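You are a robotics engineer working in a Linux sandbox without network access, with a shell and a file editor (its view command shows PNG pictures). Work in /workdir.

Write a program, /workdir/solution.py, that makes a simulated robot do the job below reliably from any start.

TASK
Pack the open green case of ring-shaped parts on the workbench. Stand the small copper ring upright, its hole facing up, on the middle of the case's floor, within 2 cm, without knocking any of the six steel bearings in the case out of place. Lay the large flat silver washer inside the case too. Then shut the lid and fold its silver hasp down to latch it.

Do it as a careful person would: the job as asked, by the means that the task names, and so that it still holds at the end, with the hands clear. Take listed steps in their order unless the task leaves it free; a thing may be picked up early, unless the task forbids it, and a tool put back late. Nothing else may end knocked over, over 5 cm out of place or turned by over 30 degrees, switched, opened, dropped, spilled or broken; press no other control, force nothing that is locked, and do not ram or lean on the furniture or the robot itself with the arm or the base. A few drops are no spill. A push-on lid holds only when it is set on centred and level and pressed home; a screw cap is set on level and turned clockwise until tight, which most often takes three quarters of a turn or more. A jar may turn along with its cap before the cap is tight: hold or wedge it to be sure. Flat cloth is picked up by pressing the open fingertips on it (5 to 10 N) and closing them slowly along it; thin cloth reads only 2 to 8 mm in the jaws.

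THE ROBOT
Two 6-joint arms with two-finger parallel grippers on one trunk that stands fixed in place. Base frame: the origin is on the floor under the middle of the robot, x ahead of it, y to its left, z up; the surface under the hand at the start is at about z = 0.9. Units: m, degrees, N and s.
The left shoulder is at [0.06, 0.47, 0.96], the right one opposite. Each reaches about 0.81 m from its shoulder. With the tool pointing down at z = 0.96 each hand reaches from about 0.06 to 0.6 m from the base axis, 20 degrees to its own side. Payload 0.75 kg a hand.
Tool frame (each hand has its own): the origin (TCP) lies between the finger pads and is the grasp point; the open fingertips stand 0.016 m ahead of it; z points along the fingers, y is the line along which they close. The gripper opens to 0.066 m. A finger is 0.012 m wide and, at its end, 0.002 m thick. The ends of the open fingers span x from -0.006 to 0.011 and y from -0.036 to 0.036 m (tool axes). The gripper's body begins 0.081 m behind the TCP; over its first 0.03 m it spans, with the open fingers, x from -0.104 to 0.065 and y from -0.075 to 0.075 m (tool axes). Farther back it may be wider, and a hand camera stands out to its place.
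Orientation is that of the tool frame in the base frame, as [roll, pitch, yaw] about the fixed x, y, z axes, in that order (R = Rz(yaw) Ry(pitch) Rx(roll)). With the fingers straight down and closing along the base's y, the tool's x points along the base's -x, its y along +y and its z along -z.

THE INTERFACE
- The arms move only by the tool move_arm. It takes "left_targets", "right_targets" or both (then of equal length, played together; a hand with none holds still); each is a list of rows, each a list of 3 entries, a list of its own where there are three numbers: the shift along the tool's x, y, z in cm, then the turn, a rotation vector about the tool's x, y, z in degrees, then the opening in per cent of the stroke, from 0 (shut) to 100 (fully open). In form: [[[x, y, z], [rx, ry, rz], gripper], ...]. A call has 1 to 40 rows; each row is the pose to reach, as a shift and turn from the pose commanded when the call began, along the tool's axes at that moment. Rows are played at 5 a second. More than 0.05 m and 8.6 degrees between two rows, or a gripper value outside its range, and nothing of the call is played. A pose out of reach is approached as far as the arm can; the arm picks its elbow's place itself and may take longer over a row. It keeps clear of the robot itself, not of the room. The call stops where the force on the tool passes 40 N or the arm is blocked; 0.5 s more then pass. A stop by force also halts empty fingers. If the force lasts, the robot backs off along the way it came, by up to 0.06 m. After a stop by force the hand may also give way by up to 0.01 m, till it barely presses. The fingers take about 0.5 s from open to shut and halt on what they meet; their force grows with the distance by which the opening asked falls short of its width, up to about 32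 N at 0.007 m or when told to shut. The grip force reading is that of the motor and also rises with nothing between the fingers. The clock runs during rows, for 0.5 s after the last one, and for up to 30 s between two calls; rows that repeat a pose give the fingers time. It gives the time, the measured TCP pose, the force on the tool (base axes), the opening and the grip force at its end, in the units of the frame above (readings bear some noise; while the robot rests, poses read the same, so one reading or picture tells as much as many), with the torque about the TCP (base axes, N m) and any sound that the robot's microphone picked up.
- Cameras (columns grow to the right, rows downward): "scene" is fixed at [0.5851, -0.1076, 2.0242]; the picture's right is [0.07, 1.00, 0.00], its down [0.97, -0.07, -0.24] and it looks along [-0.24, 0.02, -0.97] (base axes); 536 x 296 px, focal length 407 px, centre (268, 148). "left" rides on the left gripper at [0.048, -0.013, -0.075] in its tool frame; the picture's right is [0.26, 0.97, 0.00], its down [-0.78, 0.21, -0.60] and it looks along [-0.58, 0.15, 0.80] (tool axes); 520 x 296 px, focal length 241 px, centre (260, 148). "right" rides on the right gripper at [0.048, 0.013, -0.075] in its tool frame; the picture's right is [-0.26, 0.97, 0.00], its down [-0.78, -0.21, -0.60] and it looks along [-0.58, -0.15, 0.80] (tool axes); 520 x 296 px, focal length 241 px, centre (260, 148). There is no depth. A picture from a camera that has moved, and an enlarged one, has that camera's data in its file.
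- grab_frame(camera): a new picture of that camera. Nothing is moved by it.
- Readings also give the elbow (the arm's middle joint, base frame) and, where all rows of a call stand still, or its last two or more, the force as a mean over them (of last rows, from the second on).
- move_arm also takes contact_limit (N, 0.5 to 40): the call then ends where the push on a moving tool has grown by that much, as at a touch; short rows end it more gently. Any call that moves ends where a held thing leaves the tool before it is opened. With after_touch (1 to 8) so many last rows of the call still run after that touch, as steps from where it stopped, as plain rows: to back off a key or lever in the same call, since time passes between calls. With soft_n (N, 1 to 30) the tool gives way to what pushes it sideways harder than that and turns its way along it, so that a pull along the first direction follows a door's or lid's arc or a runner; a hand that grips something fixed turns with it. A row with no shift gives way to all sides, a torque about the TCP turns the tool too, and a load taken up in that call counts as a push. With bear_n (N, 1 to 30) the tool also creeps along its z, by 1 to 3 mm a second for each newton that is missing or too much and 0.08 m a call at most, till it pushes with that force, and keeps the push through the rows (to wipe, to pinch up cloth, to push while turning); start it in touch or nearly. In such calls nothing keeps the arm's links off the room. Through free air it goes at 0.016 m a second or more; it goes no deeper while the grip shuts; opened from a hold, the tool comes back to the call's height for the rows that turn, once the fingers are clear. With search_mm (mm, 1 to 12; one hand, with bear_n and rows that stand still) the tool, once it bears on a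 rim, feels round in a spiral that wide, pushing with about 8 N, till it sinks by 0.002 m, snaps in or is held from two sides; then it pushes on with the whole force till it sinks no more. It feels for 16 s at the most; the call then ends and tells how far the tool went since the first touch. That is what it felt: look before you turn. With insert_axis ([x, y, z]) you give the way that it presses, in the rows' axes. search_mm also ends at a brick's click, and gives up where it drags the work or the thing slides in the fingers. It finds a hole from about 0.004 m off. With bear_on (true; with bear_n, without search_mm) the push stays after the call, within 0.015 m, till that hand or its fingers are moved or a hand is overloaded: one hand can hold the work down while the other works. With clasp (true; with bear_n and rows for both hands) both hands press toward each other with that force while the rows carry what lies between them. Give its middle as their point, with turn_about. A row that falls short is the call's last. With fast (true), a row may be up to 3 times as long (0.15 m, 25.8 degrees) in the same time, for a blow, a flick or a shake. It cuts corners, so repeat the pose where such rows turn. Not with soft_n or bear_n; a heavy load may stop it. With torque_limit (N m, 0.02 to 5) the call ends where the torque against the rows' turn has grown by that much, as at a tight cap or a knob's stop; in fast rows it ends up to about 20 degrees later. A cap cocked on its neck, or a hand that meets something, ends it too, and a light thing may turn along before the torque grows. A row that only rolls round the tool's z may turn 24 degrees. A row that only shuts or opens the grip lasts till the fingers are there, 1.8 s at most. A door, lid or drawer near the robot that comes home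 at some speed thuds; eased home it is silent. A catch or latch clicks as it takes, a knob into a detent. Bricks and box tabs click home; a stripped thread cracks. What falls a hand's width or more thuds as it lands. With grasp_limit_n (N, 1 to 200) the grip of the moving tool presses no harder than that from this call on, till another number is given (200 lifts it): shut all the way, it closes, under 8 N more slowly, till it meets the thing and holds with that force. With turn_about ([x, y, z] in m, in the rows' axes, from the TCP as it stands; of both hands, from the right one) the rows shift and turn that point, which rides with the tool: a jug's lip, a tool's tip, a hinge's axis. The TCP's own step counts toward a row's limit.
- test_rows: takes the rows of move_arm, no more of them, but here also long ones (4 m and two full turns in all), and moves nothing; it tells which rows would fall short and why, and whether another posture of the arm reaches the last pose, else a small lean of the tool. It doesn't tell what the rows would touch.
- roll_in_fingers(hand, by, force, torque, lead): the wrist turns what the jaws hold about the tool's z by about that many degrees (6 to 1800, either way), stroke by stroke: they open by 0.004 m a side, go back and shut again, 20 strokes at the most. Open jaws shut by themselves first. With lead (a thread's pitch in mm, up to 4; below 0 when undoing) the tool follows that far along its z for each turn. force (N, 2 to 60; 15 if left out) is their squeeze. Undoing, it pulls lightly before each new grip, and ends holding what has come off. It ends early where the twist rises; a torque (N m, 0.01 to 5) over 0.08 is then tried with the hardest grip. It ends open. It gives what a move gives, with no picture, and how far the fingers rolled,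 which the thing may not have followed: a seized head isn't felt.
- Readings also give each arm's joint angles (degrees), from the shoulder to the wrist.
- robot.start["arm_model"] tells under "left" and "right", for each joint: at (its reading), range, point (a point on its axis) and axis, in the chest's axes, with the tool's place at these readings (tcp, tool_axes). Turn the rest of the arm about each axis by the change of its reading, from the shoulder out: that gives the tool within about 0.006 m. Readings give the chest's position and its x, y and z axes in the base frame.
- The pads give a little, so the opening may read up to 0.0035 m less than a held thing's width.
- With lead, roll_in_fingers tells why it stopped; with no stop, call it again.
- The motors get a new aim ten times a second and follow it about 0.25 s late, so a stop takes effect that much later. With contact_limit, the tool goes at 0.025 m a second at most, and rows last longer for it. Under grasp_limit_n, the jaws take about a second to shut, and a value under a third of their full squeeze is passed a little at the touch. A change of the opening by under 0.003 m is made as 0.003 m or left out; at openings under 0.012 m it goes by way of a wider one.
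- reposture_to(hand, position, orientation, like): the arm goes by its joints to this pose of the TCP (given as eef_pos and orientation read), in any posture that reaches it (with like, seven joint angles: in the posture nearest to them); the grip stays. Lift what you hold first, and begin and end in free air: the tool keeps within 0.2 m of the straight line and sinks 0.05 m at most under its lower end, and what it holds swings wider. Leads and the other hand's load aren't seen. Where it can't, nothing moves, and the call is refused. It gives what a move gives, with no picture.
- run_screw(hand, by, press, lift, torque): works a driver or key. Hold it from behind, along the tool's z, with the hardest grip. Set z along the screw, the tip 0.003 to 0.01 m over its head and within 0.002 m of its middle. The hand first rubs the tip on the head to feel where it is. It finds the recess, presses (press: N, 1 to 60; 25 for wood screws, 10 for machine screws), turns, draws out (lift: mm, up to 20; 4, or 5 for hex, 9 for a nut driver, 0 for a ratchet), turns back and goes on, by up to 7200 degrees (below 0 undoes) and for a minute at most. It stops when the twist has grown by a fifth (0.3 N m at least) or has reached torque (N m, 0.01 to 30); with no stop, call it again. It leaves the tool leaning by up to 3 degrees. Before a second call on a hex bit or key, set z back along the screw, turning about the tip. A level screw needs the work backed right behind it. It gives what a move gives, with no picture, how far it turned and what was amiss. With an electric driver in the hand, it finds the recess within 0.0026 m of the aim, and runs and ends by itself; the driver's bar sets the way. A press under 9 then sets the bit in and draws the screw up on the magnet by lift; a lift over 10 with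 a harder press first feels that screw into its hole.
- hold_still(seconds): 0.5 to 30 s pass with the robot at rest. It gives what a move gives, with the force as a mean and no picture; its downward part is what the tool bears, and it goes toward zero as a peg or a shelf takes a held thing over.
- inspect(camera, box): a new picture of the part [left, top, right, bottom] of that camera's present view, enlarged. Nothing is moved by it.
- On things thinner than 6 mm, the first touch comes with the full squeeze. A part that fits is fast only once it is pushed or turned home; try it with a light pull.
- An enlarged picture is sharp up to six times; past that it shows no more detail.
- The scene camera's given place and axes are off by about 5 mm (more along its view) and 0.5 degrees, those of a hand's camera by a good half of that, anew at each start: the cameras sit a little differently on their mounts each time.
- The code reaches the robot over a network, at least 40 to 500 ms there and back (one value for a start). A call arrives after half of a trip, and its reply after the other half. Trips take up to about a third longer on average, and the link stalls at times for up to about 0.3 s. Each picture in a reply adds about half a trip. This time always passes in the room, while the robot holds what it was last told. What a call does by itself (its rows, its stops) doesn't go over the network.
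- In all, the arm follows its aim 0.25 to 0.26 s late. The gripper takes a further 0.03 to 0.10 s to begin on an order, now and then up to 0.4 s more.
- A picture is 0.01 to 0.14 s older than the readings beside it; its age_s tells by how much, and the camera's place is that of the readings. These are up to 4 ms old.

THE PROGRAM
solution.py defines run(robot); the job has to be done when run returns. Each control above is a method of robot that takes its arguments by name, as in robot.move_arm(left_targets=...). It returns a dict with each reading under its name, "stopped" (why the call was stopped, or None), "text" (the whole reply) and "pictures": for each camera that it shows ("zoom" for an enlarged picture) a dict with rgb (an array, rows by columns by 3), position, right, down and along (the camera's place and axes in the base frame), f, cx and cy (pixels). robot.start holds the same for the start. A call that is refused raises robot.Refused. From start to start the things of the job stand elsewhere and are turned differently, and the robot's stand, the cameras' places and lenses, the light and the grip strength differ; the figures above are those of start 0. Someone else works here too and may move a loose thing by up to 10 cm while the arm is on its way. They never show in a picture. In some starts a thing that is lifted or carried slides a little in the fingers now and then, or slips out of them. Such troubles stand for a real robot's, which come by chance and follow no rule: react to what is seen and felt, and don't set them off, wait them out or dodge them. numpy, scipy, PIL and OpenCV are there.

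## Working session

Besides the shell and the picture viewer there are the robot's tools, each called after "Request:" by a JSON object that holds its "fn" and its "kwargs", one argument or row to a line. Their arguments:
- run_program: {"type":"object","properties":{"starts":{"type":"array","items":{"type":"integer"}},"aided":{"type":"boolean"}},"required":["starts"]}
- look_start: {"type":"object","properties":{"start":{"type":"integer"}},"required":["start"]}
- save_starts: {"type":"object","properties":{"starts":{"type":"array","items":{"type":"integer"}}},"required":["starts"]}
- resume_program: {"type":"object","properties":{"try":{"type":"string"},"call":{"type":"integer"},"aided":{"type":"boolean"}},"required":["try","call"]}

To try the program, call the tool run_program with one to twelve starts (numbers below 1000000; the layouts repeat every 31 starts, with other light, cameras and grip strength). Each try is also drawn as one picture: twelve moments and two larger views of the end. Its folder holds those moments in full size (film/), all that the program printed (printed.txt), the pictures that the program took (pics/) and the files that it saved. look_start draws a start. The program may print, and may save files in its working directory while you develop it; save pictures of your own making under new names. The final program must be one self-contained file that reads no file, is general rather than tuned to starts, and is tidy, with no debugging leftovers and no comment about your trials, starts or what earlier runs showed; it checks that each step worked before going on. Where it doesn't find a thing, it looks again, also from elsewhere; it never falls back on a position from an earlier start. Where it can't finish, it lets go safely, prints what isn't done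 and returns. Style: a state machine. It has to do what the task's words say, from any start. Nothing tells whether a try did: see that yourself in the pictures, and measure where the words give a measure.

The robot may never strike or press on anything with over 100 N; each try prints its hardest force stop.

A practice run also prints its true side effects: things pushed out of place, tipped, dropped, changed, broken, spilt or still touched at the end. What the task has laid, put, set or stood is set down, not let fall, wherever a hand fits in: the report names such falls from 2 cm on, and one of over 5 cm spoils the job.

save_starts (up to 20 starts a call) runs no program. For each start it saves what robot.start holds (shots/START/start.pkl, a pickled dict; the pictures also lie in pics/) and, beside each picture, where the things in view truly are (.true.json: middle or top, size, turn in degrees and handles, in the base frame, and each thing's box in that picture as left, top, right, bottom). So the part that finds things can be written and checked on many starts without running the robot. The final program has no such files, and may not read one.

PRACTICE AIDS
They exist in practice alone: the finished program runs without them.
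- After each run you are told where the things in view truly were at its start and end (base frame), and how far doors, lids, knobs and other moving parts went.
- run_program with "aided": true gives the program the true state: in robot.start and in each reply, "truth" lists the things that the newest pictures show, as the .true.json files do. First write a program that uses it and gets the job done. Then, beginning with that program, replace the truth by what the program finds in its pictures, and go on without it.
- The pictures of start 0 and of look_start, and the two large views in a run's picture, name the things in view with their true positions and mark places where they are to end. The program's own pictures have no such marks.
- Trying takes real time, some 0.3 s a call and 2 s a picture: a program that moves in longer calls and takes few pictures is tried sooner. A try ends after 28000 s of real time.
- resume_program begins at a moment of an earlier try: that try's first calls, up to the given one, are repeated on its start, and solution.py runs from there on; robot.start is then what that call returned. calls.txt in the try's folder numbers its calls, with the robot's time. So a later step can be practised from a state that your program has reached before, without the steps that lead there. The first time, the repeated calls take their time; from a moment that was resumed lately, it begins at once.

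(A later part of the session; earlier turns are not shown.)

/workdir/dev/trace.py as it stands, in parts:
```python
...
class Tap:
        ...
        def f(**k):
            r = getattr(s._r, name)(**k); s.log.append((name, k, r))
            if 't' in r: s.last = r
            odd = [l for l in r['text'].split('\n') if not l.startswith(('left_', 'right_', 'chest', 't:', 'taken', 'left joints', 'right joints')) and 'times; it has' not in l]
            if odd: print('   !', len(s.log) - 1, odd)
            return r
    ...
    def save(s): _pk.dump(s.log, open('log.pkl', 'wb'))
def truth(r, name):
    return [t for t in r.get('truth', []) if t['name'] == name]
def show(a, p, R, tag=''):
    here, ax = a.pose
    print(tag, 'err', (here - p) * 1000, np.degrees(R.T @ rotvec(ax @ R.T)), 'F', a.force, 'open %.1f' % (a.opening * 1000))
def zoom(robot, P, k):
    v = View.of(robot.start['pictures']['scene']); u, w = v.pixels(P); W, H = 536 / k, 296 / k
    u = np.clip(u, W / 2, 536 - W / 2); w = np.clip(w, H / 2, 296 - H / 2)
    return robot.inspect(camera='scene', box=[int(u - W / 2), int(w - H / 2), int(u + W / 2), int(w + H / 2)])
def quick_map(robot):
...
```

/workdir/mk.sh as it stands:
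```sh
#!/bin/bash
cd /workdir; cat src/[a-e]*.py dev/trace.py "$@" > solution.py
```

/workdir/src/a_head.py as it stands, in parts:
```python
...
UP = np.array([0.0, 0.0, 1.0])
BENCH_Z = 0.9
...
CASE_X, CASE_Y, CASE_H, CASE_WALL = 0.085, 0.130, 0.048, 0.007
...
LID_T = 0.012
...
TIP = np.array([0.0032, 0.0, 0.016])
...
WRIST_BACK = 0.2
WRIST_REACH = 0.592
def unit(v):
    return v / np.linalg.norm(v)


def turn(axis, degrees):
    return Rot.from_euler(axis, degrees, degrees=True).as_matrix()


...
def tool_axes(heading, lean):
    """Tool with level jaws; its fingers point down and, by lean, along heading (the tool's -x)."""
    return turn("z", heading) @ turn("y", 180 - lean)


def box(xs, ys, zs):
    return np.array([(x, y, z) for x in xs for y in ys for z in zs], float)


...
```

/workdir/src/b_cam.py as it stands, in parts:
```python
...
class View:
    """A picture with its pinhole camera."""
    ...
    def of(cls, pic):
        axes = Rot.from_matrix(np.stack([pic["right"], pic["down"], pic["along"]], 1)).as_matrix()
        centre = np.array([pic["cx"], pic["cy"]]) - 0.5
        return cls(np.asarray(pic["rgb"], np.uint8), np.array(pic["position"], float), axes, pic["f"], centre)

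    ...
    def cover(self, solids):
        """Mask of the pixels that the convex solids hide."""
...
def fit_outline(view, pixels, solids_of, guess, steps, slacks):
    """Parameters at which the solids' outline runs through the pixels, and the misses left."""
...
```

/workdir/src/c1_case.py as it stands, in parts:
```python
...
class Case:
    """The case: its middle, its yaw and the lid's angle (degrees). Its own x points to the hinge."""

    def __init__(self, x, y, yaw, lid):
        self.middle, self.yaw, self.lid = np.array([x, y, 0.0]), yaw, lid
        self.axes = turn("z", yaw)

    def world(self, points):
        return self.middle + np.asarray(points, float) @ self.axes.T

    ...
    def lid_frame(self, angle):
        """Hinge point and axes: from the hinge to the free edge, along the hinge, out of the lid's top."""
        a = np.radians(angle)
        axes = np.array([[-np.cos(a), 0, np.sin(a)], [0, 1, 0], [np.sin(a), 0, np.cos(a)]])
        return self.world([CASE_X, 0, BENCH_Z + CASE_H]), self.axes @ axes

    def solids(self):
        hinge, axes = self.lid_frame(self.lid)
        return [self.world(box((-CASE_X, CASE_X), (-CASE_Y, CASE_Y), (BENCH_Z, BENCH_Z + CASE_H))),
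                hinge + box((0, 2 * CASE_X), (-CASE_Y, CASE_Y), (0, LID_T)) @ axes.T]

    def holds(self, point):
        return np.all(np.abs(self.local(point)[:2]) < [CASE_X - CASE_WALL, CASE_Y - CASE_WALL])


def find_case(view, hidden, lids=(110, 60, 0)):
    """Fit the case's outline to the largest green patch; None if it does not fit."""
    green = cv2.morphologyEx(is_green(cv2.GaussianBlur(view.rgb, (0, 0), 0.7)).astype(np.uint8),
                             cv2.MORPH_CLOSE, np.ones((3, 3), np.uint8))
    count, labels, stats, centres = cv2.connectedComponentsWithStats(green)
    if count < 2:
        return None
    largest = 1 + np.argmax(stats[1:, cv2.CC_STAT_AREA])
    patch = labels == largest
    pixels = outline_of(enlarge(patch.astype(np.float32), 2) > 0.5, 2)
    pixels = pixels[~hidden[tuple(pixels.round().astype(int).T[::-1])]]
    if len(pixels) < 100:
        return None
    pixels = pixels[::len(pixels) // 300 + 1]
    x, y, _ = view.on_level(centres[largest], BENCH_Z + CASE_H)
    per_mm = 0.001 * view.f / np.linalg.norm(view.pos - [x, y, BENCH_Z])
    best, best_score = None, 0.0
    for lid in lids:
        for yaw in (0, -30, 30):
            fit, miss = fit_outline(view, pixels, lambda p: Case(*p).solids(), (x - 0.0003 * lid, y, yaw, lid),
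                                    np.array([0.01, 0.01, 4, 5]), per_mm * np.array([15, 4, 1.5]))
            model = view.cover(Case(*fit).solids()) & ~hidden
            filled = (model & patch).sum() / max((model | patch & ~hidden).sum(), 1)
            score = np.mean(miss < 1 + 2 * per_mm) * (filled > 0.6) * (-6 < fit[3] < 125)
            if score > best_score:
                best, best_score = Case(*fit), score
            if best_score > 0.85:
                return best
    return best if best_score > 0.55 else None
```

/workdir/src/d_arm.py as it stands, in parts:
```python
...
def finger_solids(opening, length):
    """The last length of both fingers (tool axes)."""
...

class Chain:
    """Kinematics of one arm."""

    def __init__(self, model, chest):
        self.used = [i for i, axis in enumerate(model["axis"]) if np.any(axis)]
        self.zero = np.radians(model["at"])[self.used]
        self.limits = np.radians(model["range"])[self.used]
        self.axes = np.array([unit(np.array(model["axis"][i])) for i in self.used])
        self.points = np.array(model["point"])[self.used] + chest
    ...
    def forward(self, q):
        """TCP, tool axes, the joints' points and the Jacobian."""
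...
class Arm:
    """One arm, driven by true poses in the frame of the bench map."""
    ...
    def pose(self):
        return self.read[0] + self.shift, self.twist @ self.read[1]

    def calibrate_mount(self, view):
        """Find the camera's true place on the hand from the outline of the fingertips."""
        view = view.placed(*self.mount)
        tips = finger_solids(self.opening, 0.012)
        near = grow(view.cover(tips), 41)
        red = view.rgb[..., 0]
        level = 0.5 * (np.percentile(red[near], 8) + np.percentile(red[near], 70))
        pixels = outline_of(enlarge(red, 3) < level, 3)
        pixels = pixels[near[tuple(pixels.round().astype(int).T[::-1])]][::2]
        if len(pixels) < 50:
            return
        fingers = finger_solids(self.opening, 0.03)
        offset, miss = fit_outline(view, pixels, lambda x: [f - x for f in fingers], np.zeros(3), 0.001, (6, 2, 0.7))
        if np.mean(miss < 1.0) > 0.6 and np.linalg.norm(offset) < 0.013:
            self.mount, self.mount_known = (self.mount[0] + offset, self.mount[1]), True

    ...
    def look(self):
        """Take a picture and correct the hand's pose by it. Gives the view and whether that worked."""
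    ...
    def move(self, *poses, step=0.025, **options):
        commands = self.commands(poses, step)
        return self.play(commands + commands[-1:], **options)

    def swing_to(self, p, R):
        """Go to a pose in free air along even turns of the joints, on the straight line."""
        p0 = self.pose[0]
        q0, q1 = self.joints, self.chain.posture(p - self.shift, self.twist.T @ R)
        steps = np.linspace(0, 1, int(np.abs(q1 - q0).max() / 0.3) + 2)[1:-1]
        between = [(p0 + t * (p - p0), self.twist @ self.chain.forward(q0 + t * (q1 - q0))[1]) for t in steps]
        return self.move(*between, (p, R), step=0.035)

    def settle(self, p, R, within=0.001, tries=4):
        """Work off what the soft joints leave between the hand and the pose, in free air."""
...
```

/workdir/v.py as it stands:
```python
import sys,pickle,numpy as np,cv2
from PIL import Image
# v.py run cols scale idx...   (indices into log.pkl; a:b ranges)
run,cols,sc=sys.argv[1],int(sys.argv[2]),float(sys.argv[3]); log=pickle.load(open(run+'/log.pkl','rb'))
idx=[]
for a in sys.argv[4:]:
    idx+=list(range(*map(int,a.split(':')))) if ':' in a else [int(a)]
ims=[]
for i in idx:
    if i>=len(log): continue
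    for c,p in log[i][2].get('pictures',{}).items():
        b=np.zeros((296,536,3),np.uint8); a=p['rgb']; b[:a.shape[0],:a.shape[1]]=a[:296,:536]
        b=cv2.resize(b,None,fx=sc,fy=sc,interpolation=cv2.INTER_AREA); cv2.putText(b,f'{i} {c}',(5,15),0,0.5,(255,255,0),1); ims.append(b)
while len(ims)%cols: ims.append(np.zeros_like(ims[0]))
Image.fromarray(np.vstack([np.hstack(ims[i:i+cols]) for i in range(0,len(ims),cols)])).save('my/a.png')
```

View /workdir/my/a.png

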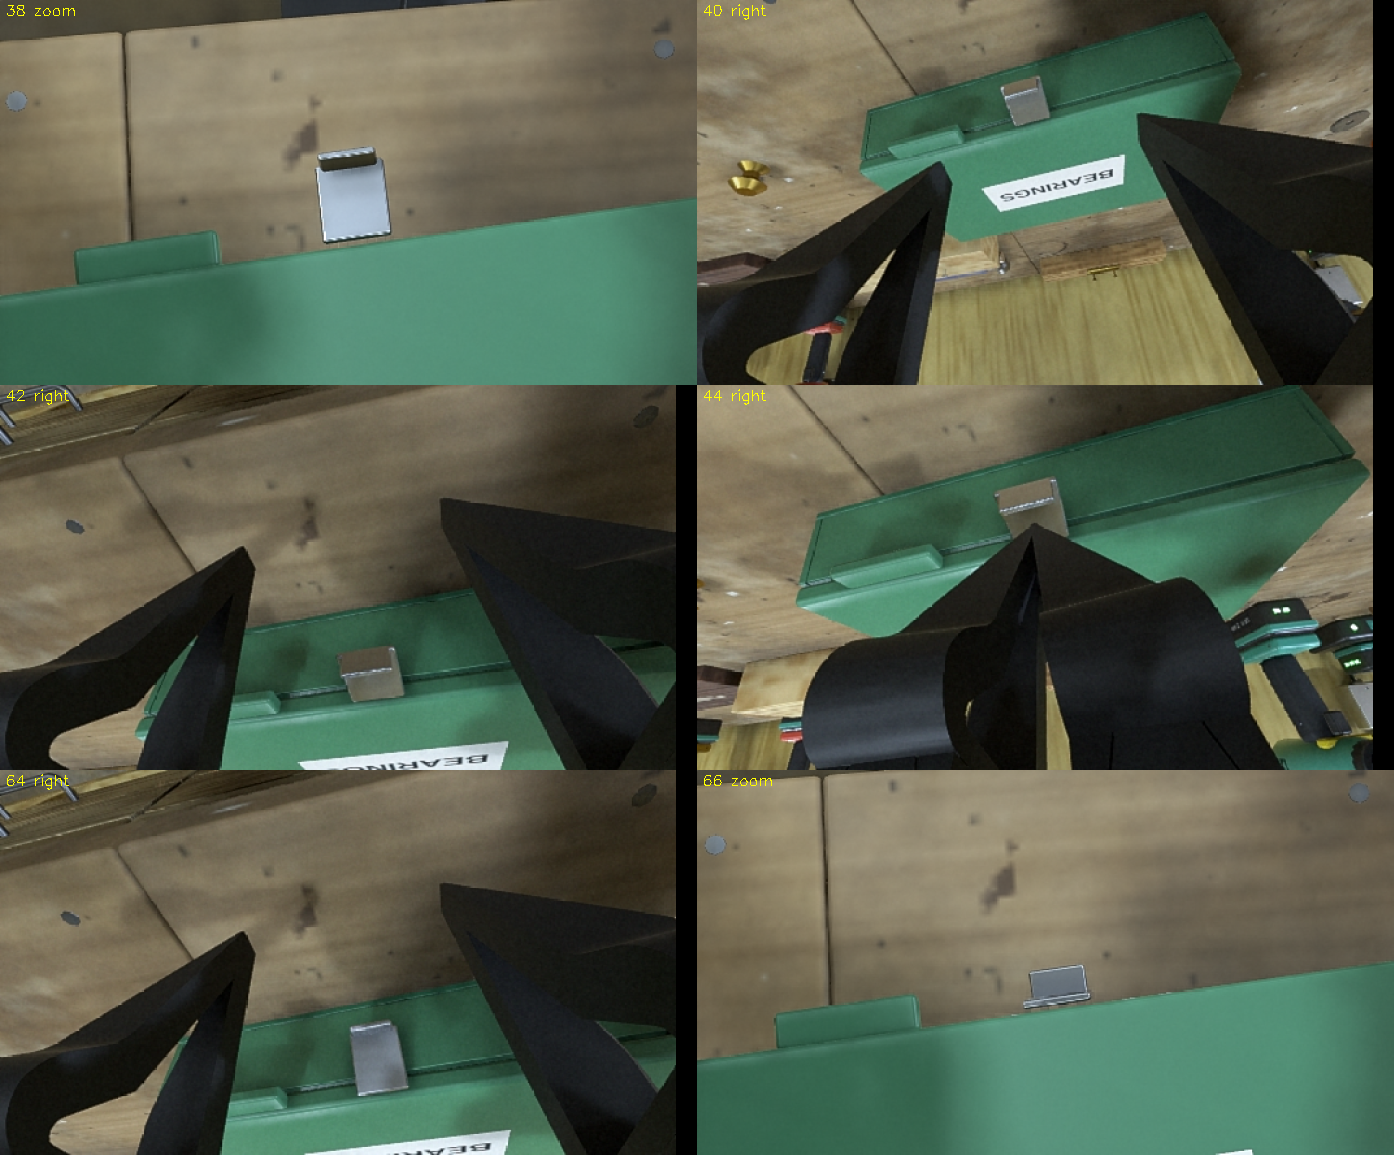

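```bash
cd /workdir && python - <<'E'
import re
s=open('src/a_head.py').read()
s=s.replace('''def box(xs, ys, zs):''','''def pointing(fingers, ahead):
    """Tool whose fingers point the given way, with its -x as near to ahead as may be."""
    z = unit(np.array(fingers, float))
    x = unit((z @ ahead) * z - ahead)
    return np.stack([x, np.cross(z, x), z], 1)


def box(xs, ys, zs):''')
open('src/a_head.py','w').write(s)
s=open('src/d_arm.py').read()
s=s.replace('''class Chain:''','''def hand_solids(p, R, opening):
    """Fingers, their rail, the bracket, the camera and the motor."""
    parts = finger_solids(opening, 0.06) + [
        box((-0.02, 0.025), np.array([-1, 1]) * (opening / 2 + 0.038), (-0.081, -0.044)),
        box((-0.03, 0.036), (-0.075, 0.075), (-0.11, -0.081)),
        box((-0.118, -0.03), (-0.024, 0.024), (-0.15, -0.085)),
        box((0.036, 0.065), (-0.035, 0.035), (-0.1, -0.063)),
        box((-0.035, 0.035), (-0.035, 0.035), (-0.23, -0.11))]
    return [p + part @ R.T for part in parts]


class Chain:''')
s=s.replace('''    def calibrate_mount(self, view):''','''    def solids(self):
        joints = self.chain.forward(self.joints)[2] + self.shift
        cube = box(*[(-0.045, 0.045)] * 3)
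        return hand_solids(*self.pose, self.opening) + [np.vstack([a + cube, b + cube]) for a, b in zip(joints, joints[1:])]

    def reaches(self, p, R):
        return np.linalg.norm(p - self.shift - WRIST_BACK * R[:, 2] - self.shoulder) < WRIST_REACH

    def calibrate_mount(self, view):''')
open('src/d_arm.py','w').write(s)
s=open('src/c1_case.py').read()
s=s.replace('def find_case(view, hidden, lids=(110, 60, 0)):','def find_case(view, hidden, shut=False):')
s=s.replace('''    for lid in lids:
        for yaw in (0, -30, 30):
            fit, miss = fit_outline(view, pixels, lambda p: Case(*p).solids(), (x - 0.0003 * lid, y, yaw, lid),
                                    np.array([0.01, 0.01, 4, 5]), per_mm * np.array([15, 4, 1.5]))
''','''    for lid in [0] if shut else [110, 60, 10]:
        for yaw in (0, -30, 30):
            count = 3 if shut else 4
            fit, miss = fit_outline(view, pixels, lambda p: Case(*p).solids(), (x - 0.0003 * lid, y, yaw, lid)[:count],
                                    np.array([0.01, 0.01, 4, 5])[:count], per_mm * np.array([15, 4, 1.5]))
''').replace('(-6 < fit[3] < 125)','(-8 < Case(*fit).lid < 125)').replace('yaw, lid):\n        self.middle','yaw, lid=0.0):\n        self.middle')
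open('src/c1_case.py','w').write(s)
E
cat > dev/e6.py <<'E'
def straddle(case,a,beta,sway,u=0.13,depth=0.028):
    hinge,A=case.lid_frame(a); U,Y,N=A.T
    z=np.cos(np.radians(beta))*Y-np.sin(np.radians(beta))*N
    R=pointing(z-np.tan(np.radians(sway))*U,-U)
    edge=hinge+u*U-CASE_Y*Y+0.006*N
    return edge-R@(TIP-[0,0,depth]),R
def run(robot):
    robot=Tap(robot)
    try: go(robot)
    finally: robot.save()
def go(robot):
    b=quick_map(robot); L=Arm(robot,'left',b); A=Arm(robot,'right',b)
    def state(tag,P=None,k=4):
        r=robot.grab_frame(camera='scene') if P is None else zoom(robot,P,k)
        print('  ',tag,[(t['name'][-4:],t.get('now',t.get('centre')),t.get('yaw','')) for t in r['truth'] if 'case' in t['name'] and 'top' not in t]); return r
    def locate(shut):
        v=View.of(zoom(robot,c.middle+[0.02,0,0.96],1.8)['pictures']['zoom']); n=find_case(v,v.cover(L.solids()+A.solids()),shut); print('case',n.middle*1000,n.yaw,n.lid); return n
    v=View.of(robot.start['pictures']['scene']); c=find_case(v,np.zeros(v.rgb.shape[:2],bool)); c=locate(False)
    for a,name,guess in ((L,'fender washer',[0.42,0.32,0.9]),(A,'copper ferrule',[0.42,-0.2,0.9])):
        t=[x for n,k,r in robot.log for x in truth(r,name)]
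        P=np.array(t[0]['centre'] if t else guess); zoom(robot,P,6)
        az=np.degrees(np.arctan2(*(P-a.shoulder)[1::-1])); R=tool_axes(az,10)
        for h in (0.11,0.06):
            a.move((P+[0,0,h]+R@[0.04,0,0]*(1 if P[0]<0.48 else 2.5),R)); a.look()
        a.move((a.pose[0]+[0,0,0.08],R))
    L.move((np.array([0.27,0.42,1.1]),tool_axes(-10,0)))
    beta=next(bb for bb in range(-5,-45,-3) if np.linalg.norm((lambda p,R:p-0.2*R[:,2])(*straddle(c,c.lid,bb,0))-A.shoulder-A.shift)<0.583)
    def at(a,depth=0.028): return straddle(c,a,np.interp(a,[15,70,110],[28,0,beta]),np.interp(a,[15,70,110],[20,5,0]),depth=depth)
    p,R=at(c.lid,-0.04); A.swing_to(p+[-0.05,-0.03,0.02],R); A.move((p,R)); A.settle(p,R,0.003,2)
    A.move(at(c.lid),step=0.015); A.grip=0.042
    def low(a):
        p,R=at(a); return min((p+f@R.T)[:,2].min() for f in finger_solids(0.042,0.03))
    end=next(a for a in range(10,40) if low(a)>BENCH_Z+CASE_H+0.006)
    A.move(*[at(x) for x in np.linspace(c.lid,end,25)[1:]],step=0.015); show(A,*at(end),end); state(end)
    p,R=at(end); A.move((p+c.axes@[0,-0.045,0],R),step=0.005); state('out')
    A.move((p+c.axes@[0,-0.08,0.06],R)); c=locate(True)
    # hold
    X,Y=c.axes[:,0],c.axes[:,1]; P=c.world([0.015,-0.035,BENCH_Z+CASE_H+LID_T]); d=unit(np.r_[(P-A.shoulder)[:2],0]+0.3*Y)
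    def hold(lean,h):
        R=pointing(np.sin(np.radians(lean))*d-np.cos(np.radians(lean))*UP,X); low=min((f@R.T)[:,2].min() for f in finger_solids(0,0.01))
        p=P-R@TIP; p[2]=P[2]-low+0.002+h; return p,R
    lean=next(l for l in range(25,60,3) if A.reaches(hold(l,0.02)[0]+0.005*d,hold(l,0)[1])); print('lean',lean)
    A.grip=0; A.move(hold(lean,0.05),hold(lean,0.012)); print(A.look()[1]); A.settle(*hold(lean,0.008),0.002,2); show(A,*hold(lean,0),'over')
    piv=c.world([-0.0883,0,0.956]); a=L
    R=pointing(0.4*X-0.2*Y-0.9*UP,X)
    def tip(ang,r=0.02,off=0.0):
        t=np.radians(ang); P=piv+r*(-np.sin(t)*X-np.cos(t)*UP)+off*(-np.cos(t)*X+np.sin(t)*UP)
        return P-R@(TIP+[np.interp(ang,[0,80],[-0.004,0.002]),0,0.002]),R
    for h in (-0.001,-0.004):
        A.move(hold(lean,h),step=0.004); show(A,*hold(lean,0),'press %g'%h)
    state('held')
    a.grip=0.066; a.move((piv+[-0.07,0.1,0.09],R),(piv+[-0.06,0,0.03],R)); print(a.look()[1]); a.grip=0; a.move((piv+[-0.05,0,0.04],R),tip(80,off=0.015)); print(a.look()[1]); a.settle(*tip(80,off=0.012),0.001,3)
    for ang,off in ((40,0.002),(15,0.002),(0,0.002),(0,-0.001),(0,-0.004),(0,-0.008)):
        a.move(*([tip(60,off=0.002)] if ang==40 else []),tip(ang,off=off),step=0.004); show(a,*tip(ang,off=off),ang); state(ang,piv,6)
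        if 'click' in a.heard: break
    a.move(tip(0,off=0.03),step=0.01); a.grip=0.066; a.move((piv+[-0.06,0,0.03],R)); a.look(); A.move(hold(lean,0.05)); A.swing_to(np.array([0.3,-0.35,1.1]),tool_axes(20,0))
    a.move((piv+[-0.07,0,0.1],R),(np.array([0.3,0.35,1.1]),tool_axes(0,0))); state('end',piv,6)
E
./mk.sh dev/e6.py
```

```text
(no output)
```

Request:
{"fn": "run_program", "kwargs": {
  "starts": [4,1],
  "aided": true
}}

```text
start 4: the program ran to its end; ended at 98 s after 63 calls; force stops 0; side effects: none; picture: runs/010_start4/film.png
truly, at the start (base frame, m): bearing case top [0.45, 0.15, 0.905], turned -90.0 degrees; ball bearing middle [0.41, 0.15, 0.908], turned -87.0 degrees; ball bearing middle [0.485, 0.15, 0.908], turned -95.0 degrees; fender washer middle [0.339, 0.331, 0.901], turned 44.0 degrees; bearing case lid middle [0.57, 0.149, 1.027], turned to 110.0 degrees (shut 0.0, open 110.0); bearing case hasp middle [0.606, 0.15, 1.125], turned to 80.0 degrees (shut 0.0, open 80.0); cordless driver chuck middle [0.63, 0.376, 1.094], turned to -0.0 degrees (shut 0.0, open 360.0); moisture meter switch middle [0.577, 0.521, 0.93], slid to -0.0 (shut 0.0, open 0.012); ball bearing middle [0.41, 0.23, 0.908], turned -93.0 degrees; moisture meter middle [0.569, 0.568, 0.913], turned 100.0 degrees; ball bearing middle [0.485, 0.23, 0.908], turned -95.0 degrees; brass knob middle [0.4, -0.18, 0.913], turned 0.0 degrees; cordless driver trigger middle [0.684, 0.366, 1.051], slid to -0.0 (shut 0.0, open 0.008); walnut serving board middle [0.63, -0.46, 0.91], turned 90.0 degrees; bearing case middle [0.45, 0.15, 0.924], turned -90.0 degrees; cordless driver middle [0.72, 0.36, 1.035], turned 170.0 degrees
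truly, at the end (base frame, m): copper ferrule middle [0.46, -0.138, 0.908], turned -169.0 degrees; fender washer middle [0.339, 0.331, 0.901], turned 44.0 degrees; bearing case lid middle [0.456, 0.149, 0.954], turned to -0.0 degrees (shut 0.0, open 110.0); bearing case hasp middle [0.364, 0.15, 0.94], turned to 11.5 degrees (shut 0.0, open 80.0); brass knob middle [0.4, -0.18, 0.913], turned 0.0 degrees; bearing case middle [0.456, 0.15, 0.924], turned -90.0 degrees; cordless driver chuck middle [0.63, 0.376, 1.094], turned to -0.0 degrees (shut 0.0, open 360.0); moisture meter switch middle [0.577, 0.521, 0.93], slid to -0.0 (shut 0.0, open 0.012); walnut serving board middle [0.63, -0.46, 0.91], turned 90.0 degrees; moisture meter middle [0.569, 0.568, 0.913], turned 100.0 degrees; shelf beam middle [0.62, -0.17, 0.93], turned 90.0 degrees; cordless driver middle [0.72, 0.36, 1.035], turned 170.0 degrees
truly, parts that move: bearing case lid turns from 0 (shut) to 110 (open) degrees: 110 at the start, -0 to 110 on the way, -0 at the end; bearing case hasp turns from 0 (shut) to 80 (open) degrees: 80 at the start, 11.5 to 80 on the way, 11.5 at the end; cordless driver chuck turns from 0 (shut) to 360 (open) degrees: -0 at the start, -0 to -0 on the way, -0 at the end; moisture meter switch slides from 0 (shut) to 12 (open) mm: -0 at the start, -0 to -0 on the way, -0 at the end; cordless driver trigger slides from 0 (shut) to 8 (open) mm: -0 at the start, -0 to -0 on the way, -0 at the end; cordless driver direction switch slides from 0 (shut) to 8 (open) mm: 0 at the start, 0 to 0 on the way, 0 at the end; old nail slides from 0 (shut) to 25 (open) mm: 16 at the start, 16 to 16 on the way, 16 at the end; started nail slides from 0 (shut) to 25 (open) mm: 0 at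 the start, 0 to 0 on the way, 0 at the end
case [456.9 158.1   0. ] 0.10528364930091373 108.56455079858497
16 err [ 0.2 -0.1  0.2] [ 0.4  0.  -0.7] F [16.1 14.1 -4.5] open 42.0
   16 [(' lid', 6.9, ''), ('hasp', 80.0, ''), ('case', [0.45, 0.15, 0.924], -90.0)]
   ! 27 ['heard: click']
   out [(' lid', -0.0, ''), ('hasp', 79.8, ''), ('case', [0.45, 0.15, 0.924], -90.0)]
case [453.  156.6   0. ] -0.1805528182916737 0.0
lean 46
False
over err [1.7 1.2 8. ] [-0.2  0.1 -0. ] F [-5.6 -7.2 -7.9] open 0.0
press -0.001 err [3.1 0.  0. ] [-0.5 -0.1  0.2] F [19.5 26.2  2.9] open 0.0
press -0.004 err [ 2.2 -0.7 -0.1] [-0.8 -0.4  0.3] F [20.6 24.2  3.8] open 0.0
   held [(' lid', -0.0, ''), ('hasp', 79.7, ''), ('case', [0.45, 0.15, 0.924], -90.0)]
True
True
40 err [-0.1 -0.7  2.3] [-0.   0.   0.2] F [-1.3 -2.4  8.5] open 0.0
   40 [(' lid', -0.0, ''), ('hasp', 38.0, ''), ('case', [0.45, 0.15, 0.924], -90.0)]
15 err [-2.  -0.5  2.8] [-0.1  0.1  0. ] F [-5.6  0.8  6.3] open 0.0
   15 [(' lid', -0.0, ''), ('hasp', 24.7, ''), ('case', [0.45, 0.15, 0.924], -90.0)]
0 err [-2.6  0.7  0.8] [-0.2  0.1  0.1] F [-7.6  4.3  4.8] open 0.0
   0 [(' lid', -0.0, ''), ('hasp', 14.7, ''), ('case', [0.45, 0.15, 0.924], -90.0)]
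0 err [-3.6 -1.5  0.6] [-0.1  0.5  0.2] F [-11.6  11.8  -2.8] open 0.0
   0 [(' lid', -0.0, ''), ('hasp', 12.6, ''), ('case', [0.45, 0.15, 0.924], -90.0)]
0 err [-3.2  0.8  0.5] [-0.2  0.4  0.4] F [-11.8   9.4   0.1] open 0.0
   0 [(' lid', -0.0, ''), ('hasp', 12.5, ''), ('case', [0.454, 0.15, 0.924], -90.0)]
0 err [-4.6  0.4  0.3] [-0.1  0.4  0.4] F [-11.7  11.1   0. ] open 0.0
   0 [(' lid', -0.0, ''), ('hasp', 11.5, ''), ('case', [0.456, 0.15, 0.924], -90.0)]
   end [(' lid', -0.0, ''), ('hasp', 11.5, ''), ('case', [0.456, 0.15, 0.924], -90.0)]

start 1: the program ran to its end; ended at 93 s after 63 calls; force stops 0; side effects: none; picture: runs/010_start1/film.png
truly, at the start (base frame, m): bearing case top [0.45, -0.05, 0.905], turned -90.0 degrees; ball bearing middle [0.41, -0.05, 0.908], turned -87.0 degrees; ball bearing middle [0.485, -0.05, 0.908], turned -95.0 degrees; fender washer middle [0.538, 0.236, 0.901], turned -120.0 degrees; bearing case lid middle [0.57, -0.051, 1.027], turned to 110.0 degrees (shut 0.0, open 110.0); bearing case hasp middle [0.606, -0.05, 1.125], turned to 80.0 degrees (shut 0.0, open 80.0); brass knob middle [0.4, -0.38, 0.913], turned 0.0 degrees; started nail middle [0.62, -0.45, 0.975], slid to 0.0 (shut 0.0, open 0.025); bar clamp middle [0.6, 0.659, 0.912], turned 0.0 degrees; moisture meter middle [0.569, 0.368, 0.913], turned 100.0 degrees; moisture meter switch middle [0.577, 0.321, 0.93], slid to -0.0 (shut 0.0, open 0.012); bar clamp jaw middle [0.555, 0.656, 0.912], slid to -0.0 (shut 0.0, open 0.16); shelf beam middle [0.62, -0.37, 0.93], turned 90.0 degrees; bar clamp pad middle [0.547, 0.69, 0.912], slid to 0.0 (shut 0.0, open 0.024); ball bearing middle [0.41, -0.13, 0.908], turned -95.0 degrees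; cordless driver chuck middle [0.63, 0.176, 1.094], turned to -0.0 degrees (shut 0.0, open 360.0)
truly, at the end (base frame, m): fender washer middle [0.538, 0.236, 0.901], turned -120.0 degrees; bearing case lid middle [0.453, -0.051, 0.954], turned to -0.0 degrees (shut 0.0, open 110.0); bearing case hasp middle [0.362, -0.051, 0.94], turned to 11.3 degrees (shut 0.0, open 80.0); brass knob middle [0.4, -0.38, 0.913], turned 0.0 degrees; moisture meter middle [0.569, 0.368, 0.913], turned 100.0 degrees; moisture meter switch middle [0.577, 0.321, 0.93], slid to -0.0 (shut 0.0, open 0.012); shelf beam middle [0.62, -0.37, 0.93], turned 90.0 degrees; bearing case middle [0.454, -0.051, 0.924], turned -90.0 degrees; cordless driver chuck middle [0.63, 0.176, 1.094], turned to -0.0 degrees (shut 0.0, open 360.0); bar clamp middle [0.6, 0.659, 0.912], turned 0.0 degrees; bar clamp jaw middle [0.555, 0.656, 0.912], slid to -0.0 (shut 0.0, open 0.16); cherry sample board middle [0.68, 0.46, 0.912], turned 90.0 degrees; bar clamp pad middle [0.547, 0.69, 0.912], slid to 0.0 (shut 0.0, open 0.024)
truly, parts that move: bearing case lid turns from 0 (shut) to 110 (open) degrees: 110 at the start, -0 to 110 on the way, -0 at the end; bearing case hasp turns from 0 (shut) to 80 (open) degrees: 80 at the start, 11.3 to 80 on the way, 11.3 at the end; started nail slides from 0 (shut) to 25 (open) mm: 0 at the start, 0 to 0 on the way, 0 at the end; moisture meter switch slides from 0 (shut) to 12 (open) mm: -0 at the start, -0 to -0 on the way, -0 at the end; bar clamp jaw slides from 0 (shut) to 160 (open) mm: -0 at the start, -0 to -0 on the way, -0 at the end; bar clamp pad slides from 0 (shut) to 24 (open) mm: 0 at the start, 0 to 0 on the way, 0 at the end; cordless driver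 chuck turns from 0 (shut) to 360 (open) degrees: -0 at the start, -0 to -0 on the way, -0 at the end; old nail slides from 0 (shut) to 25 (open) mm: 16 at the start, 16 to 16 on the way, 16 at the end
case [450.4 -73.1   0. ] 0.11849113215181176 109.32532902376559
16 err [ 0.2 -0.9  1.4] [ 0.1  0.1 -0.5] F [15.5  4.  -2.7] open 42.0
   16 [(' lid', 4.9, ''), ('hasp', 80.0, ''), ('case', [0.45, -0.05, 0.924], -90.0)]
   ! 27 ['heard: click']
   out [(' lid', -0.0, ''), ('hasp', 79.8, ''), ('case', [0.45, -0.05, 0.924], -90.0)]
case [446.6 -72.9   0. ] -0.15418207015229718 0.0
lean 25
False
over err [0.4 0.3 5.2] [ 0.3  0.2 -0. ] F [-15.8 -13.2  -5.1] open 0.0
press -0.001 err [0.9 0.4 0.8] [-0.  -0.1 -0.1] F [14.2 13.7  3.2] open 0.0
press -0.004 err [ 1.   0.1 -0.9] [-0.2 -0.1 -0.2] F [11.9 10.4  3.2] open 0.0
   held [(' lid', -0.0, ''), ('hasp', 79.7, ''), ('case', [0.45, -0.05, 0.924], -90.0)]
True
True
40 err [-3.2 -0.2  2.3] [ 0.1 -0.1  0.2] F [-0.8 -2.8 10.4] open 0.0
   40 [(' lid', -0.0, ''), ('hasp', 39.9, ''), ('case', [0.45, -0.05, 0.924], -90.0)]
15 err [-4.  -0.6  1.3] [0.1 0.  0.4] F [-11.5  18.1   2.4] open 0.0
   15 [(' lid', -0.0, ''), ('hasp', 23.8, ''), ('case', [0.45, -0.05, 0.924], -90.0)]
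0 err [-4.9 -1.8  0.7] [0.2 0.1 0.5] F [-11.5  21.5  -1. ] open 0.0
   0 [(' lid', -0.0, ''), ('hasp', 17.1, ''), ('case', [0.45, -0.05, 0.924], -90.0)]
0 err [-5.9 -2.9  0.3] [0.3 0.2 0.5] F [-12.8  20.4   0.4] open 0.0
   0 [(' lid', -0.0, ''), ('hasp', 14.9, ''), ('case', [0.451, -0.05, 0.924], -90.0)]
0 err [-6.7 -3.8  0.4] [0.4 0.2 0.6] F [-13.6  21.4  -0.6] open 0.0
   0 [(' lid', -0.0, ''), ('hasp', 14.2, ''), ('case', [0.452, -0.051, 0.924], -90.0)]
0 err [-6.6 -2.5  0.2] [0.4 0.2 0.7] F [-14.1  20.7  -1. ] open 0.0
   0 [(' lid', -0.0, ''), ('hasp', 11.7, ''), ('case', [0.454, -0.051, 0.924], -90.0)]
   end [(' lid', -0.0, ''), ('hasp', 11.3, ''), ('case', [0.454, -0.051, 0.924], -90.0)]
```

```bash
cd /workdir && python - <<'E'
import pickle
log=pickle.load(open('runs/010_start4/log.pkl','rb'))
print([(i,list(r['pictures'])[0]) for i,(n,k,r) in enumerate(log) if r.get('pictures')])
for i in (41,42,43,44,45,46,55,56,57,58,59,63):
    if i<len(log):
        for t in log[i][2].get('truth',[]):
            if 'hasp' in t['name'] or (i>58 and 'case' in t['name']): print(i,t)
E
python v.py runs/010_start4 2 1.3 30 32 38 40 55 58 59 63
```

```text
[(0, 'scene'), (1, 'zoom'), (2, 'zoom'), (3, 'zoom'), (4, 'zoom'), (5, 'zoom'), (6, 'zoom'), (7, 'zoom'), (8, 'zoom'), (10, 'left'), (12, 'left'), (14, 'zoom'), (16, 'right'), (18, 'right'), (26, 'scene'), (28, 'scene'), (30, 'zoom'), (32, 'right'), (37, 'scene'), (39, 'left'), (41, 'left'), (46, 'zoom'), (48, 'zoom'), (50, 'zoom'), (52, 'zoom'), (54, 'zoom'), (56, 'zoom'), (59, 'left'), (63, 'zoom')]
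41 {'name': 'bearing case hasp', 'centre': [0.345, 0.15, 0.955], 'handles': [[0.334, 0.15, 0.959]], 'moves': 'turns', 'axis': [0.0, 1.0, 0.0], 'pivot': [0.362, 0.15, 0.957], 'now': 79.7, 'shut_open': [0.0, 80.0]}
42 {'name': 'bearing case hasp', 'centre': [0.345, 0.15, 0.955], 'handles': [[0.334, 0.15, 0.959]], 'moves': 'turns', 'axis': [0.0, 1.0, 0.0], 'pivot': [0.362, 0.15, 0.957], 'now': 79.6, 'shut_open': [0.0, 80.0]}
43 {'name': 'bearing case hasp', 'centre': [0.345, 0.15, 0.955], 'handles': [[0.334, 0.15, 0.959]], 'moves': 'turns', 'axis': [0.0, 1.0, 0.0], 'pivot': [0.362, 0.15, 0.957], 'now': 79.2, 'shut_open': [0.0, 80.0]}
44 {'name': 'bearing case hasp', 'centre': [0.345, 0.15, 0.955], 'handles': [[0.334, 0.15, 0.958]], 'moves': 'turns', 'axis': [0.0, 1.0, 0.0], 'pivot': [0.362, 0.15, 0.957], 'now': 78.2, 'shut_open': [0.0, 80.0]}
45 {'name': 'bearing case hasp', 'centre': [0.35, 0.15, 0.944], 'handles': [[0.34, 0.15, 0.94]], 'moves': 'turns', 'axis': [0.0, 1.0, 0.0], 'pivot': [0.362, 0.15, 0.957], 'now': 38.2, 'shut_open': [0.0, 80.0]}
46 {'name': 'bearing case hasp', 'centre': [0.35, 0.15, 0.944], 'handles': [[0.34, 0.15, 0.94]], 'moves': 'turns', 'axis': [0.0, 1.0, 0.0], 'pivot': [0.362, 0.15, 0.957], 'now': 38.0, 'shut_open': [0.0, 80.0]}
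55 {'name': 'bearing case hasp', 'centre': [0.363, 0.15, 0.94], 'handles': [[0.356, 0.15, 0.932]], 'moves': 'turns', 'axis': [0.0, 1.0, 0.0], 'pivot': [0.368, 0.15, 0.957], 'now': 11.6, 'shut_open': [0.0, 80.0]}
56 {'name': 'bearing case hasp', 'centre': [0.364, 0.15, 0.94], 'handles': [[0.356, 0.15, 0.932]], 'moves': 'turns', 'axis': [0.0, 1.0, 0.0], 'pivot': [0.368, 0.15, 0.957], 'now': 11.5, 'shut_open': [0.0, 80.0]}
57 {'name': 'bearing case hasp', 'centre': [0.364, 0.15, 0.94], 'handles': [[0.356, 0.15, 0.932]], 'moves': 'turns', 'axis': [0.0, 1.0, 0.0], 'pivot': [0.368, 0.15, 0.957], 'now': 11.5, 'shut_open': [0.0, 80.0]}
58 {'name': 'bearing case hasp', 'centre': [0.364, 0.15, 0.94], 'handles': [[0.356, 0.15, 0.932]], 'moves': 'turns', 'axis': [0.0, 1.0, 0.0], 'pivot': [0.368, 0.15, 0.957], 'now': 11.5, 'shut_open': [0.0, 80.0]}
59 {'name': 'bearing case lid', 'centre': [0.456, 0.149, 0.954], 'handles': [[0.361, 0.077, 0.955]], 'moves': 'turns', 'axis': [0.0, 1.0, 0.0], 'pivot': [0.541, 0.15, 0.948], 'now': -0.0, 'shut_open': [0.0, 110.0]}
59 {'name': 'bearing case hasp', 'centre': [0.364, 0.15, 0.94], 'handles': [[0.356, 0.15, 0.932]], 'moves': 'turns', 'axis': [0.0, 1.0, 0.0], 'pivot': [0.368, 0.15, 0.957], 'now': 11.5, 'shut_open': [0.0, 80.0]}
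59 {'name': 'bearing case', 'centre': [0.456, 0.15, 0.924], 'size': [0.26, 0.17, 0.048], 'yaw': -90.0, 'tilt': 0, 'foot_top_z': [0.9, 0.948]}
63 {'name': 'bearing case lid', 'centre': [0.456, 0.149, 0.954], 'handles': [[0.361, 0.077, 0.955]], 'moves': 'turns', 'axis': [0.0, 1.0, 0.0], 'pivot': [0.541, 0.15, 0.948], 'now': -0.0, 'shut_open': [0.0, 110.0]}
63 {'name': 'bearing case hasp', 'centre': [0.364, 0.15, 0.94], 'handles': [[0.356, 0.15, 0.932]], 'moves': 'turns', 'axis': [0.0, 1.0, 0.0], 'pivot': [0.368, 0.15, 0.957], 'now': 11.5, 'shut_open': [0.0, 80.0]}
63 {'name': 'bearing case', 'centre': [0.456, 0.15, 0.924], 'size': [0.26, 0.17, 0.048], 'yaw': -90.0, 'tilt': 0, 'foot_top_z': [0.9, 0.948]}
```

View /workdir/my/a.png

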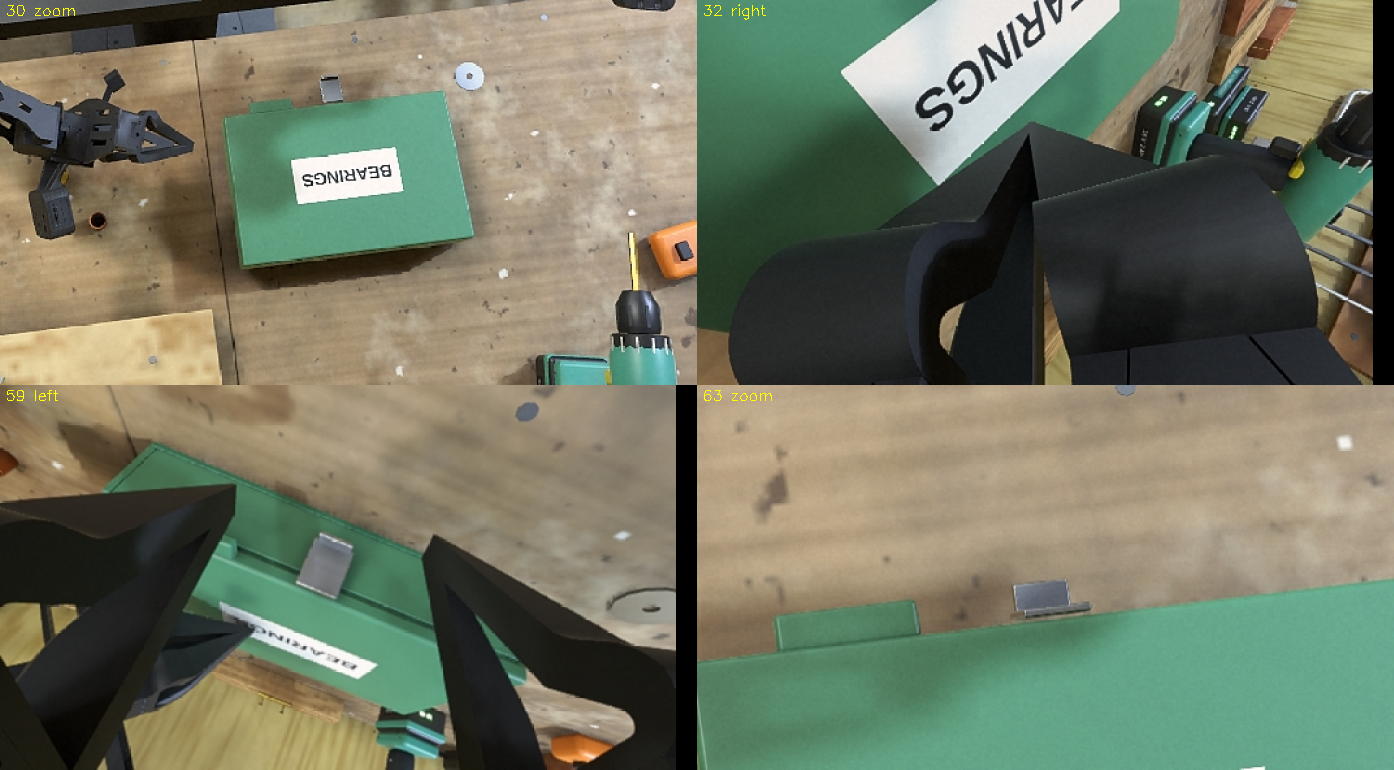

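```bash
cd /workdir && cat > dev/e7.py <<'E'
def run(robot):
    robot=Tap(robot); r=robot.start
    def rel(side,d,n=3,**k):
        R=turn('xyz',robot.last[side+'_orientation'])
        rows=[[(R.T@np.array(d)*100*t).tolist(),[0,0,0],0] for t in list(np.arange(1,n+1)/n)+[1]]
        r=robot.move_arm(**{side+'_targets':rows},**k)
        print(side,d,'L',np.array(r['left_eef_pos'])*1000,np.array(r['left_contact_force']),'R',np.array(r['right_eef_pos'])*1000,np.array(r['right_contact_force']),[t.get('now',t['centre']) for t in r['truth'] if 'case' in t['name'] and 'top' not in t])
        return r
    robot.grab_frame(camera='left')
    for i in range(3): rel('right',[0,0,-0.004])
    for i in range(7):
        r=rel('left',[0.003,0,-0.0005])
        if 'click' in str(r.get('heard')): break
    rel('left',[0.002,0,0]); rel('left',[-0.04,0,0.01]); rel('right',[0,0,0.05]); 
E
./mk.sh dev/e7.py; sed -n 53,58p runs/010_start4/calls.txt | cut -c1-150
```

```text
53 81.2 s move_arm
54 81.6 s inspect
55 83.2 s move_arm
56 83.7 s inspect
57 85.6 s move_arm
58 87.1 s move_arm
```

Request:
{"fn": "resume_program", "kwargs": {
  "try": "010_start4",
  "call": 51,
  "aided": true
}}

```text
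start 4: the program ran to its end; ended at 101 s after 14 calls; force stops 0; side effects: none; picture: runs/011_start4/film.png
truly, at the start (base frame, m): bearing case top [0.45, 0.15, 0.905], turned -90.0 degrees; ball bearing middle [0.41, 0.15, 0.908], turned -87.0 degrees; ball bearing middle [0.485, 0.15, 0.908], turned -95.0 degrees; fender washer middle [0.339, 0.331, 0.901], turned 44.0 degrees; bearing case lid middle [0.57, 0.149, 1.027], turned to 110.0 degrees (shut 0.0, open 110.0); bearing case hasp middle [0.606, 0.15, 1.125], turned to 80.0 degrees (shut 0.0, open 80.0); cordless driver chuck middle [0.63, 0.376, 1.094], turned to -0.0 degrees (shut 0.0, open 360.0); moisture meter switch middle [0.577, 0.521, 0.93], slid to -0.0 (shut 0.0, open 0.012); ball bearing middle [0.41, 0.23, 0.908], turned -93.0 degrees; moisture meter middle [0.569, 0.568, 0.913], turned 100.0 degrees; ball bearing middle [0.485, 0.23, 0.908], turned -95.0 degrees; brass knob middle [0.4, -0.18, 0.913], turned 0.0 degrees; cordless driver trigger middle [0.684, 0.366, 1.051], slid to -0.0 (shut 0.0, open 0.008); walnut serving board middle [0.63, -0.46, 0.91], turned 90.0 degrees; bearing case middle [0.45, 0.15, 0.924], turned -90.0 degrees; cordless driver middle [0.72, 0.36, 1.035], turned 170.0 degrees
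truly, at the end (base frame, m): fender washer middle [0.339, 0.331, 0.901], turned 44.0 degrees; bearing case lid middle [0.467, 0.149, 0.954], turned to -0.0 degrees (shut 0.0, open 110.0); bearing case hasp middle [0.378, 0.151, 0.94], turned to 0.2 degrees (shut 0.0, open 80.0); bearing case middle [0.468, 0.149, 0.924], turned -91.0 degrees; brass knob middle [0.4, -0.18, 0.913], turned 0.0 degrees; shelf beam middle [0.62, -0.17, 0.93], turned 90.0 degrees; cordless driver chuck middle [0.63, 0.376, 1.094], turned to -0.0 degrees (shut 0.0, open 360.0); cordless driver trigger middle [0.684, 0.366, 1.051], slid to -0.0 (shut 0.0, open 0.008); cordless driver direction switch middle [0.691, 0.369, 1.07], slid to 0.0 (shut 0.0, open 0.008); cordless driver middle [0.72, 0.36, 1.035], turned 170.0 degrees; battery pack middle [0.72, 0.36, 0.924], turned 170.0 degrees; moisture meter switch middle [0.577, 0.521, 0.93], slid to -0.0 (shut 0.0, open 0.012); hinged door stile middle [0.89, 0.15, 0.923], turned 90.0 degrees
truly, parts that move: bearing case lid turns from 0 (shut) to 110 (open) degrees: 110 at the start, -0 to 110 on the way, -0 at the end; bearing case hasp turns from 0 (shut) to 80 (open) degrees: 80 at the start, -0 to 80 on the way, 0.2 at the end; cordless driver chuck turns from 0 (shut) to 360 (open) degrees: -0 at the start, -0 to -0 on the way, -0 at the end; moisture meter switch slides from 0 (shut) to 12 (open) mm: -0 at the start, -0 to -0 on the way, -0 at the end; cordless driver trigger slides from 0 (shut) to 8 (open) mm: -0 at the start, -0 to -0 on the way, -0 at the end; cordless driver direction switch slides from 0 (shut) to 8 (open) mm: 0 at the start, 0 to 0 on the way, 0 at the end
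right [0, 0, -0.004] L [346.8 148.8 954. ] [-10.8   9.7  -1.7] R [458.6 103.2 978.3] [ 8.9 11.3  1.6] [-0.0, 12.5, [0.451, 0.15, 0.924]]
right [0, 0, -0.004] L [347.  148.6 954.2] [-8.5  9.1 -0.8] R [459.2 103.9 977.1] [11.  12.7  3.3] [-0.0, 12.5, [0.451, 0.15, 0.924]]
right [0, 0, -0.004] L [347.1 148.2 954.5] [-5.   2.   4.4] R [458.7 103.4 977.2] [ 9.1 11.6  4.3] [-0.0, 12.4, [0.451, 0.15, 0.924]]
left [0.003, 0, -0.0005] L [347.8 148.5 954.4] [-11.8   6.8   1.5] R [458.9 103.2 977.1] [7.8 8.8 2.2] [-0.0, 12.3, [0.451, 0.15, 0.924]]
left [0.003, 0, -0.0005] L [350.4 149.2 951.4] [-13.7   9.6   0. ] R [458.8 103.1 977.1] [6.6 8.7 2.7] [-0.0, 5.9, [0.452, 0.15, 0.924]]
left [0.003, 0, -0.0005] L [353.3 149.6 950. ] [-13.3  10.5   0.1] R [458.8 103.  977.1] [6.3 7.4 2.3] [-0.0, -0.0, [0.453, 0.15, 0.924]]
left [0.003, 0, -0.0005] L [356.4 149.8 950.1] [-13.4  10.8  -1.5] R [458.8 102.9 977.2] [4.9 7.3 3.3] [-0.0, -0.0, [0.456, 0.15, 0.924]]
left [0.003, 0, -0.0005] L [359.5 150.2 950. ] [-12.3   8.8  -0.2] R [458.9 102.7 977.2] [5.5 6.5 2.1] [-0.0, -0.0, [0.459, 0.15, 0.924]]
left [0.003, 0, -0.0005] L [362.5 149.3 949.9] [-14.    9.9   1.2] R [458.7 102.8 977.2] [4.6 6.  2.8] [-0.0, -0.0, [0.462, 0.15, 0.924]]
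left [0.003, 0, -0.0005] L [365.5 149.9 949.7] [-14.8  10.5   1.4] R [458.8 102.7 977.2] [4.2 4.  1.1] [-0.0, -0.0, [0.465, 0.149, 0.924]]
left [0.002, 0, 0] L [367.8 149.6 950. ] [-14.8  10.6   1.6] R [458.8 102.6 977.2] [4.  5.  1.3] [-0.0, -0.0, [0.467, 0.149, 0.924]]
left [-0.04, 0, 0.01] L [337.5 147.5 951. ] [  9.7 -11.9  -0.9] R [458.6 102.7 977.2] [2.8 3.9 1.3] [-0.0, 0.2, [0.468, 0.149, 0.924]]
right [0, 0, 0.05] L [337.2 147.8 950.8] [  9.3 -11.5  -1.9] R [ 456.8  101.3 1016.2] [ -9.4 -12.5  -8.1] [-0.0, 0.2, [0.468, 0.149, 0.924]]
```

```bash
cd /workdir && python - <<'E'
s=open('dev/e7.py').read()
s=s.replace("for i in range(3): rel('right',[0,0,-0.004])","""R=turn('xyz',r['right_orientation'])
    try: rel('right',[0,0,0],n=5,bear_n=15,bear_on=True,insert_axis=(-R.T@UP).tolist())
    except robot.Refused as e: print('refused',e); rel('right',[0,0,0],n=5,bear_n=15,bear_on=True)""").replace("[0.003,0,-0.0005]","[0.002,0,0]").replace("range(7)","range(8)")
open('dev/e7.py','w').write(s)
E
./mk.sh dev/e7.py
```

```text
(no output)
```

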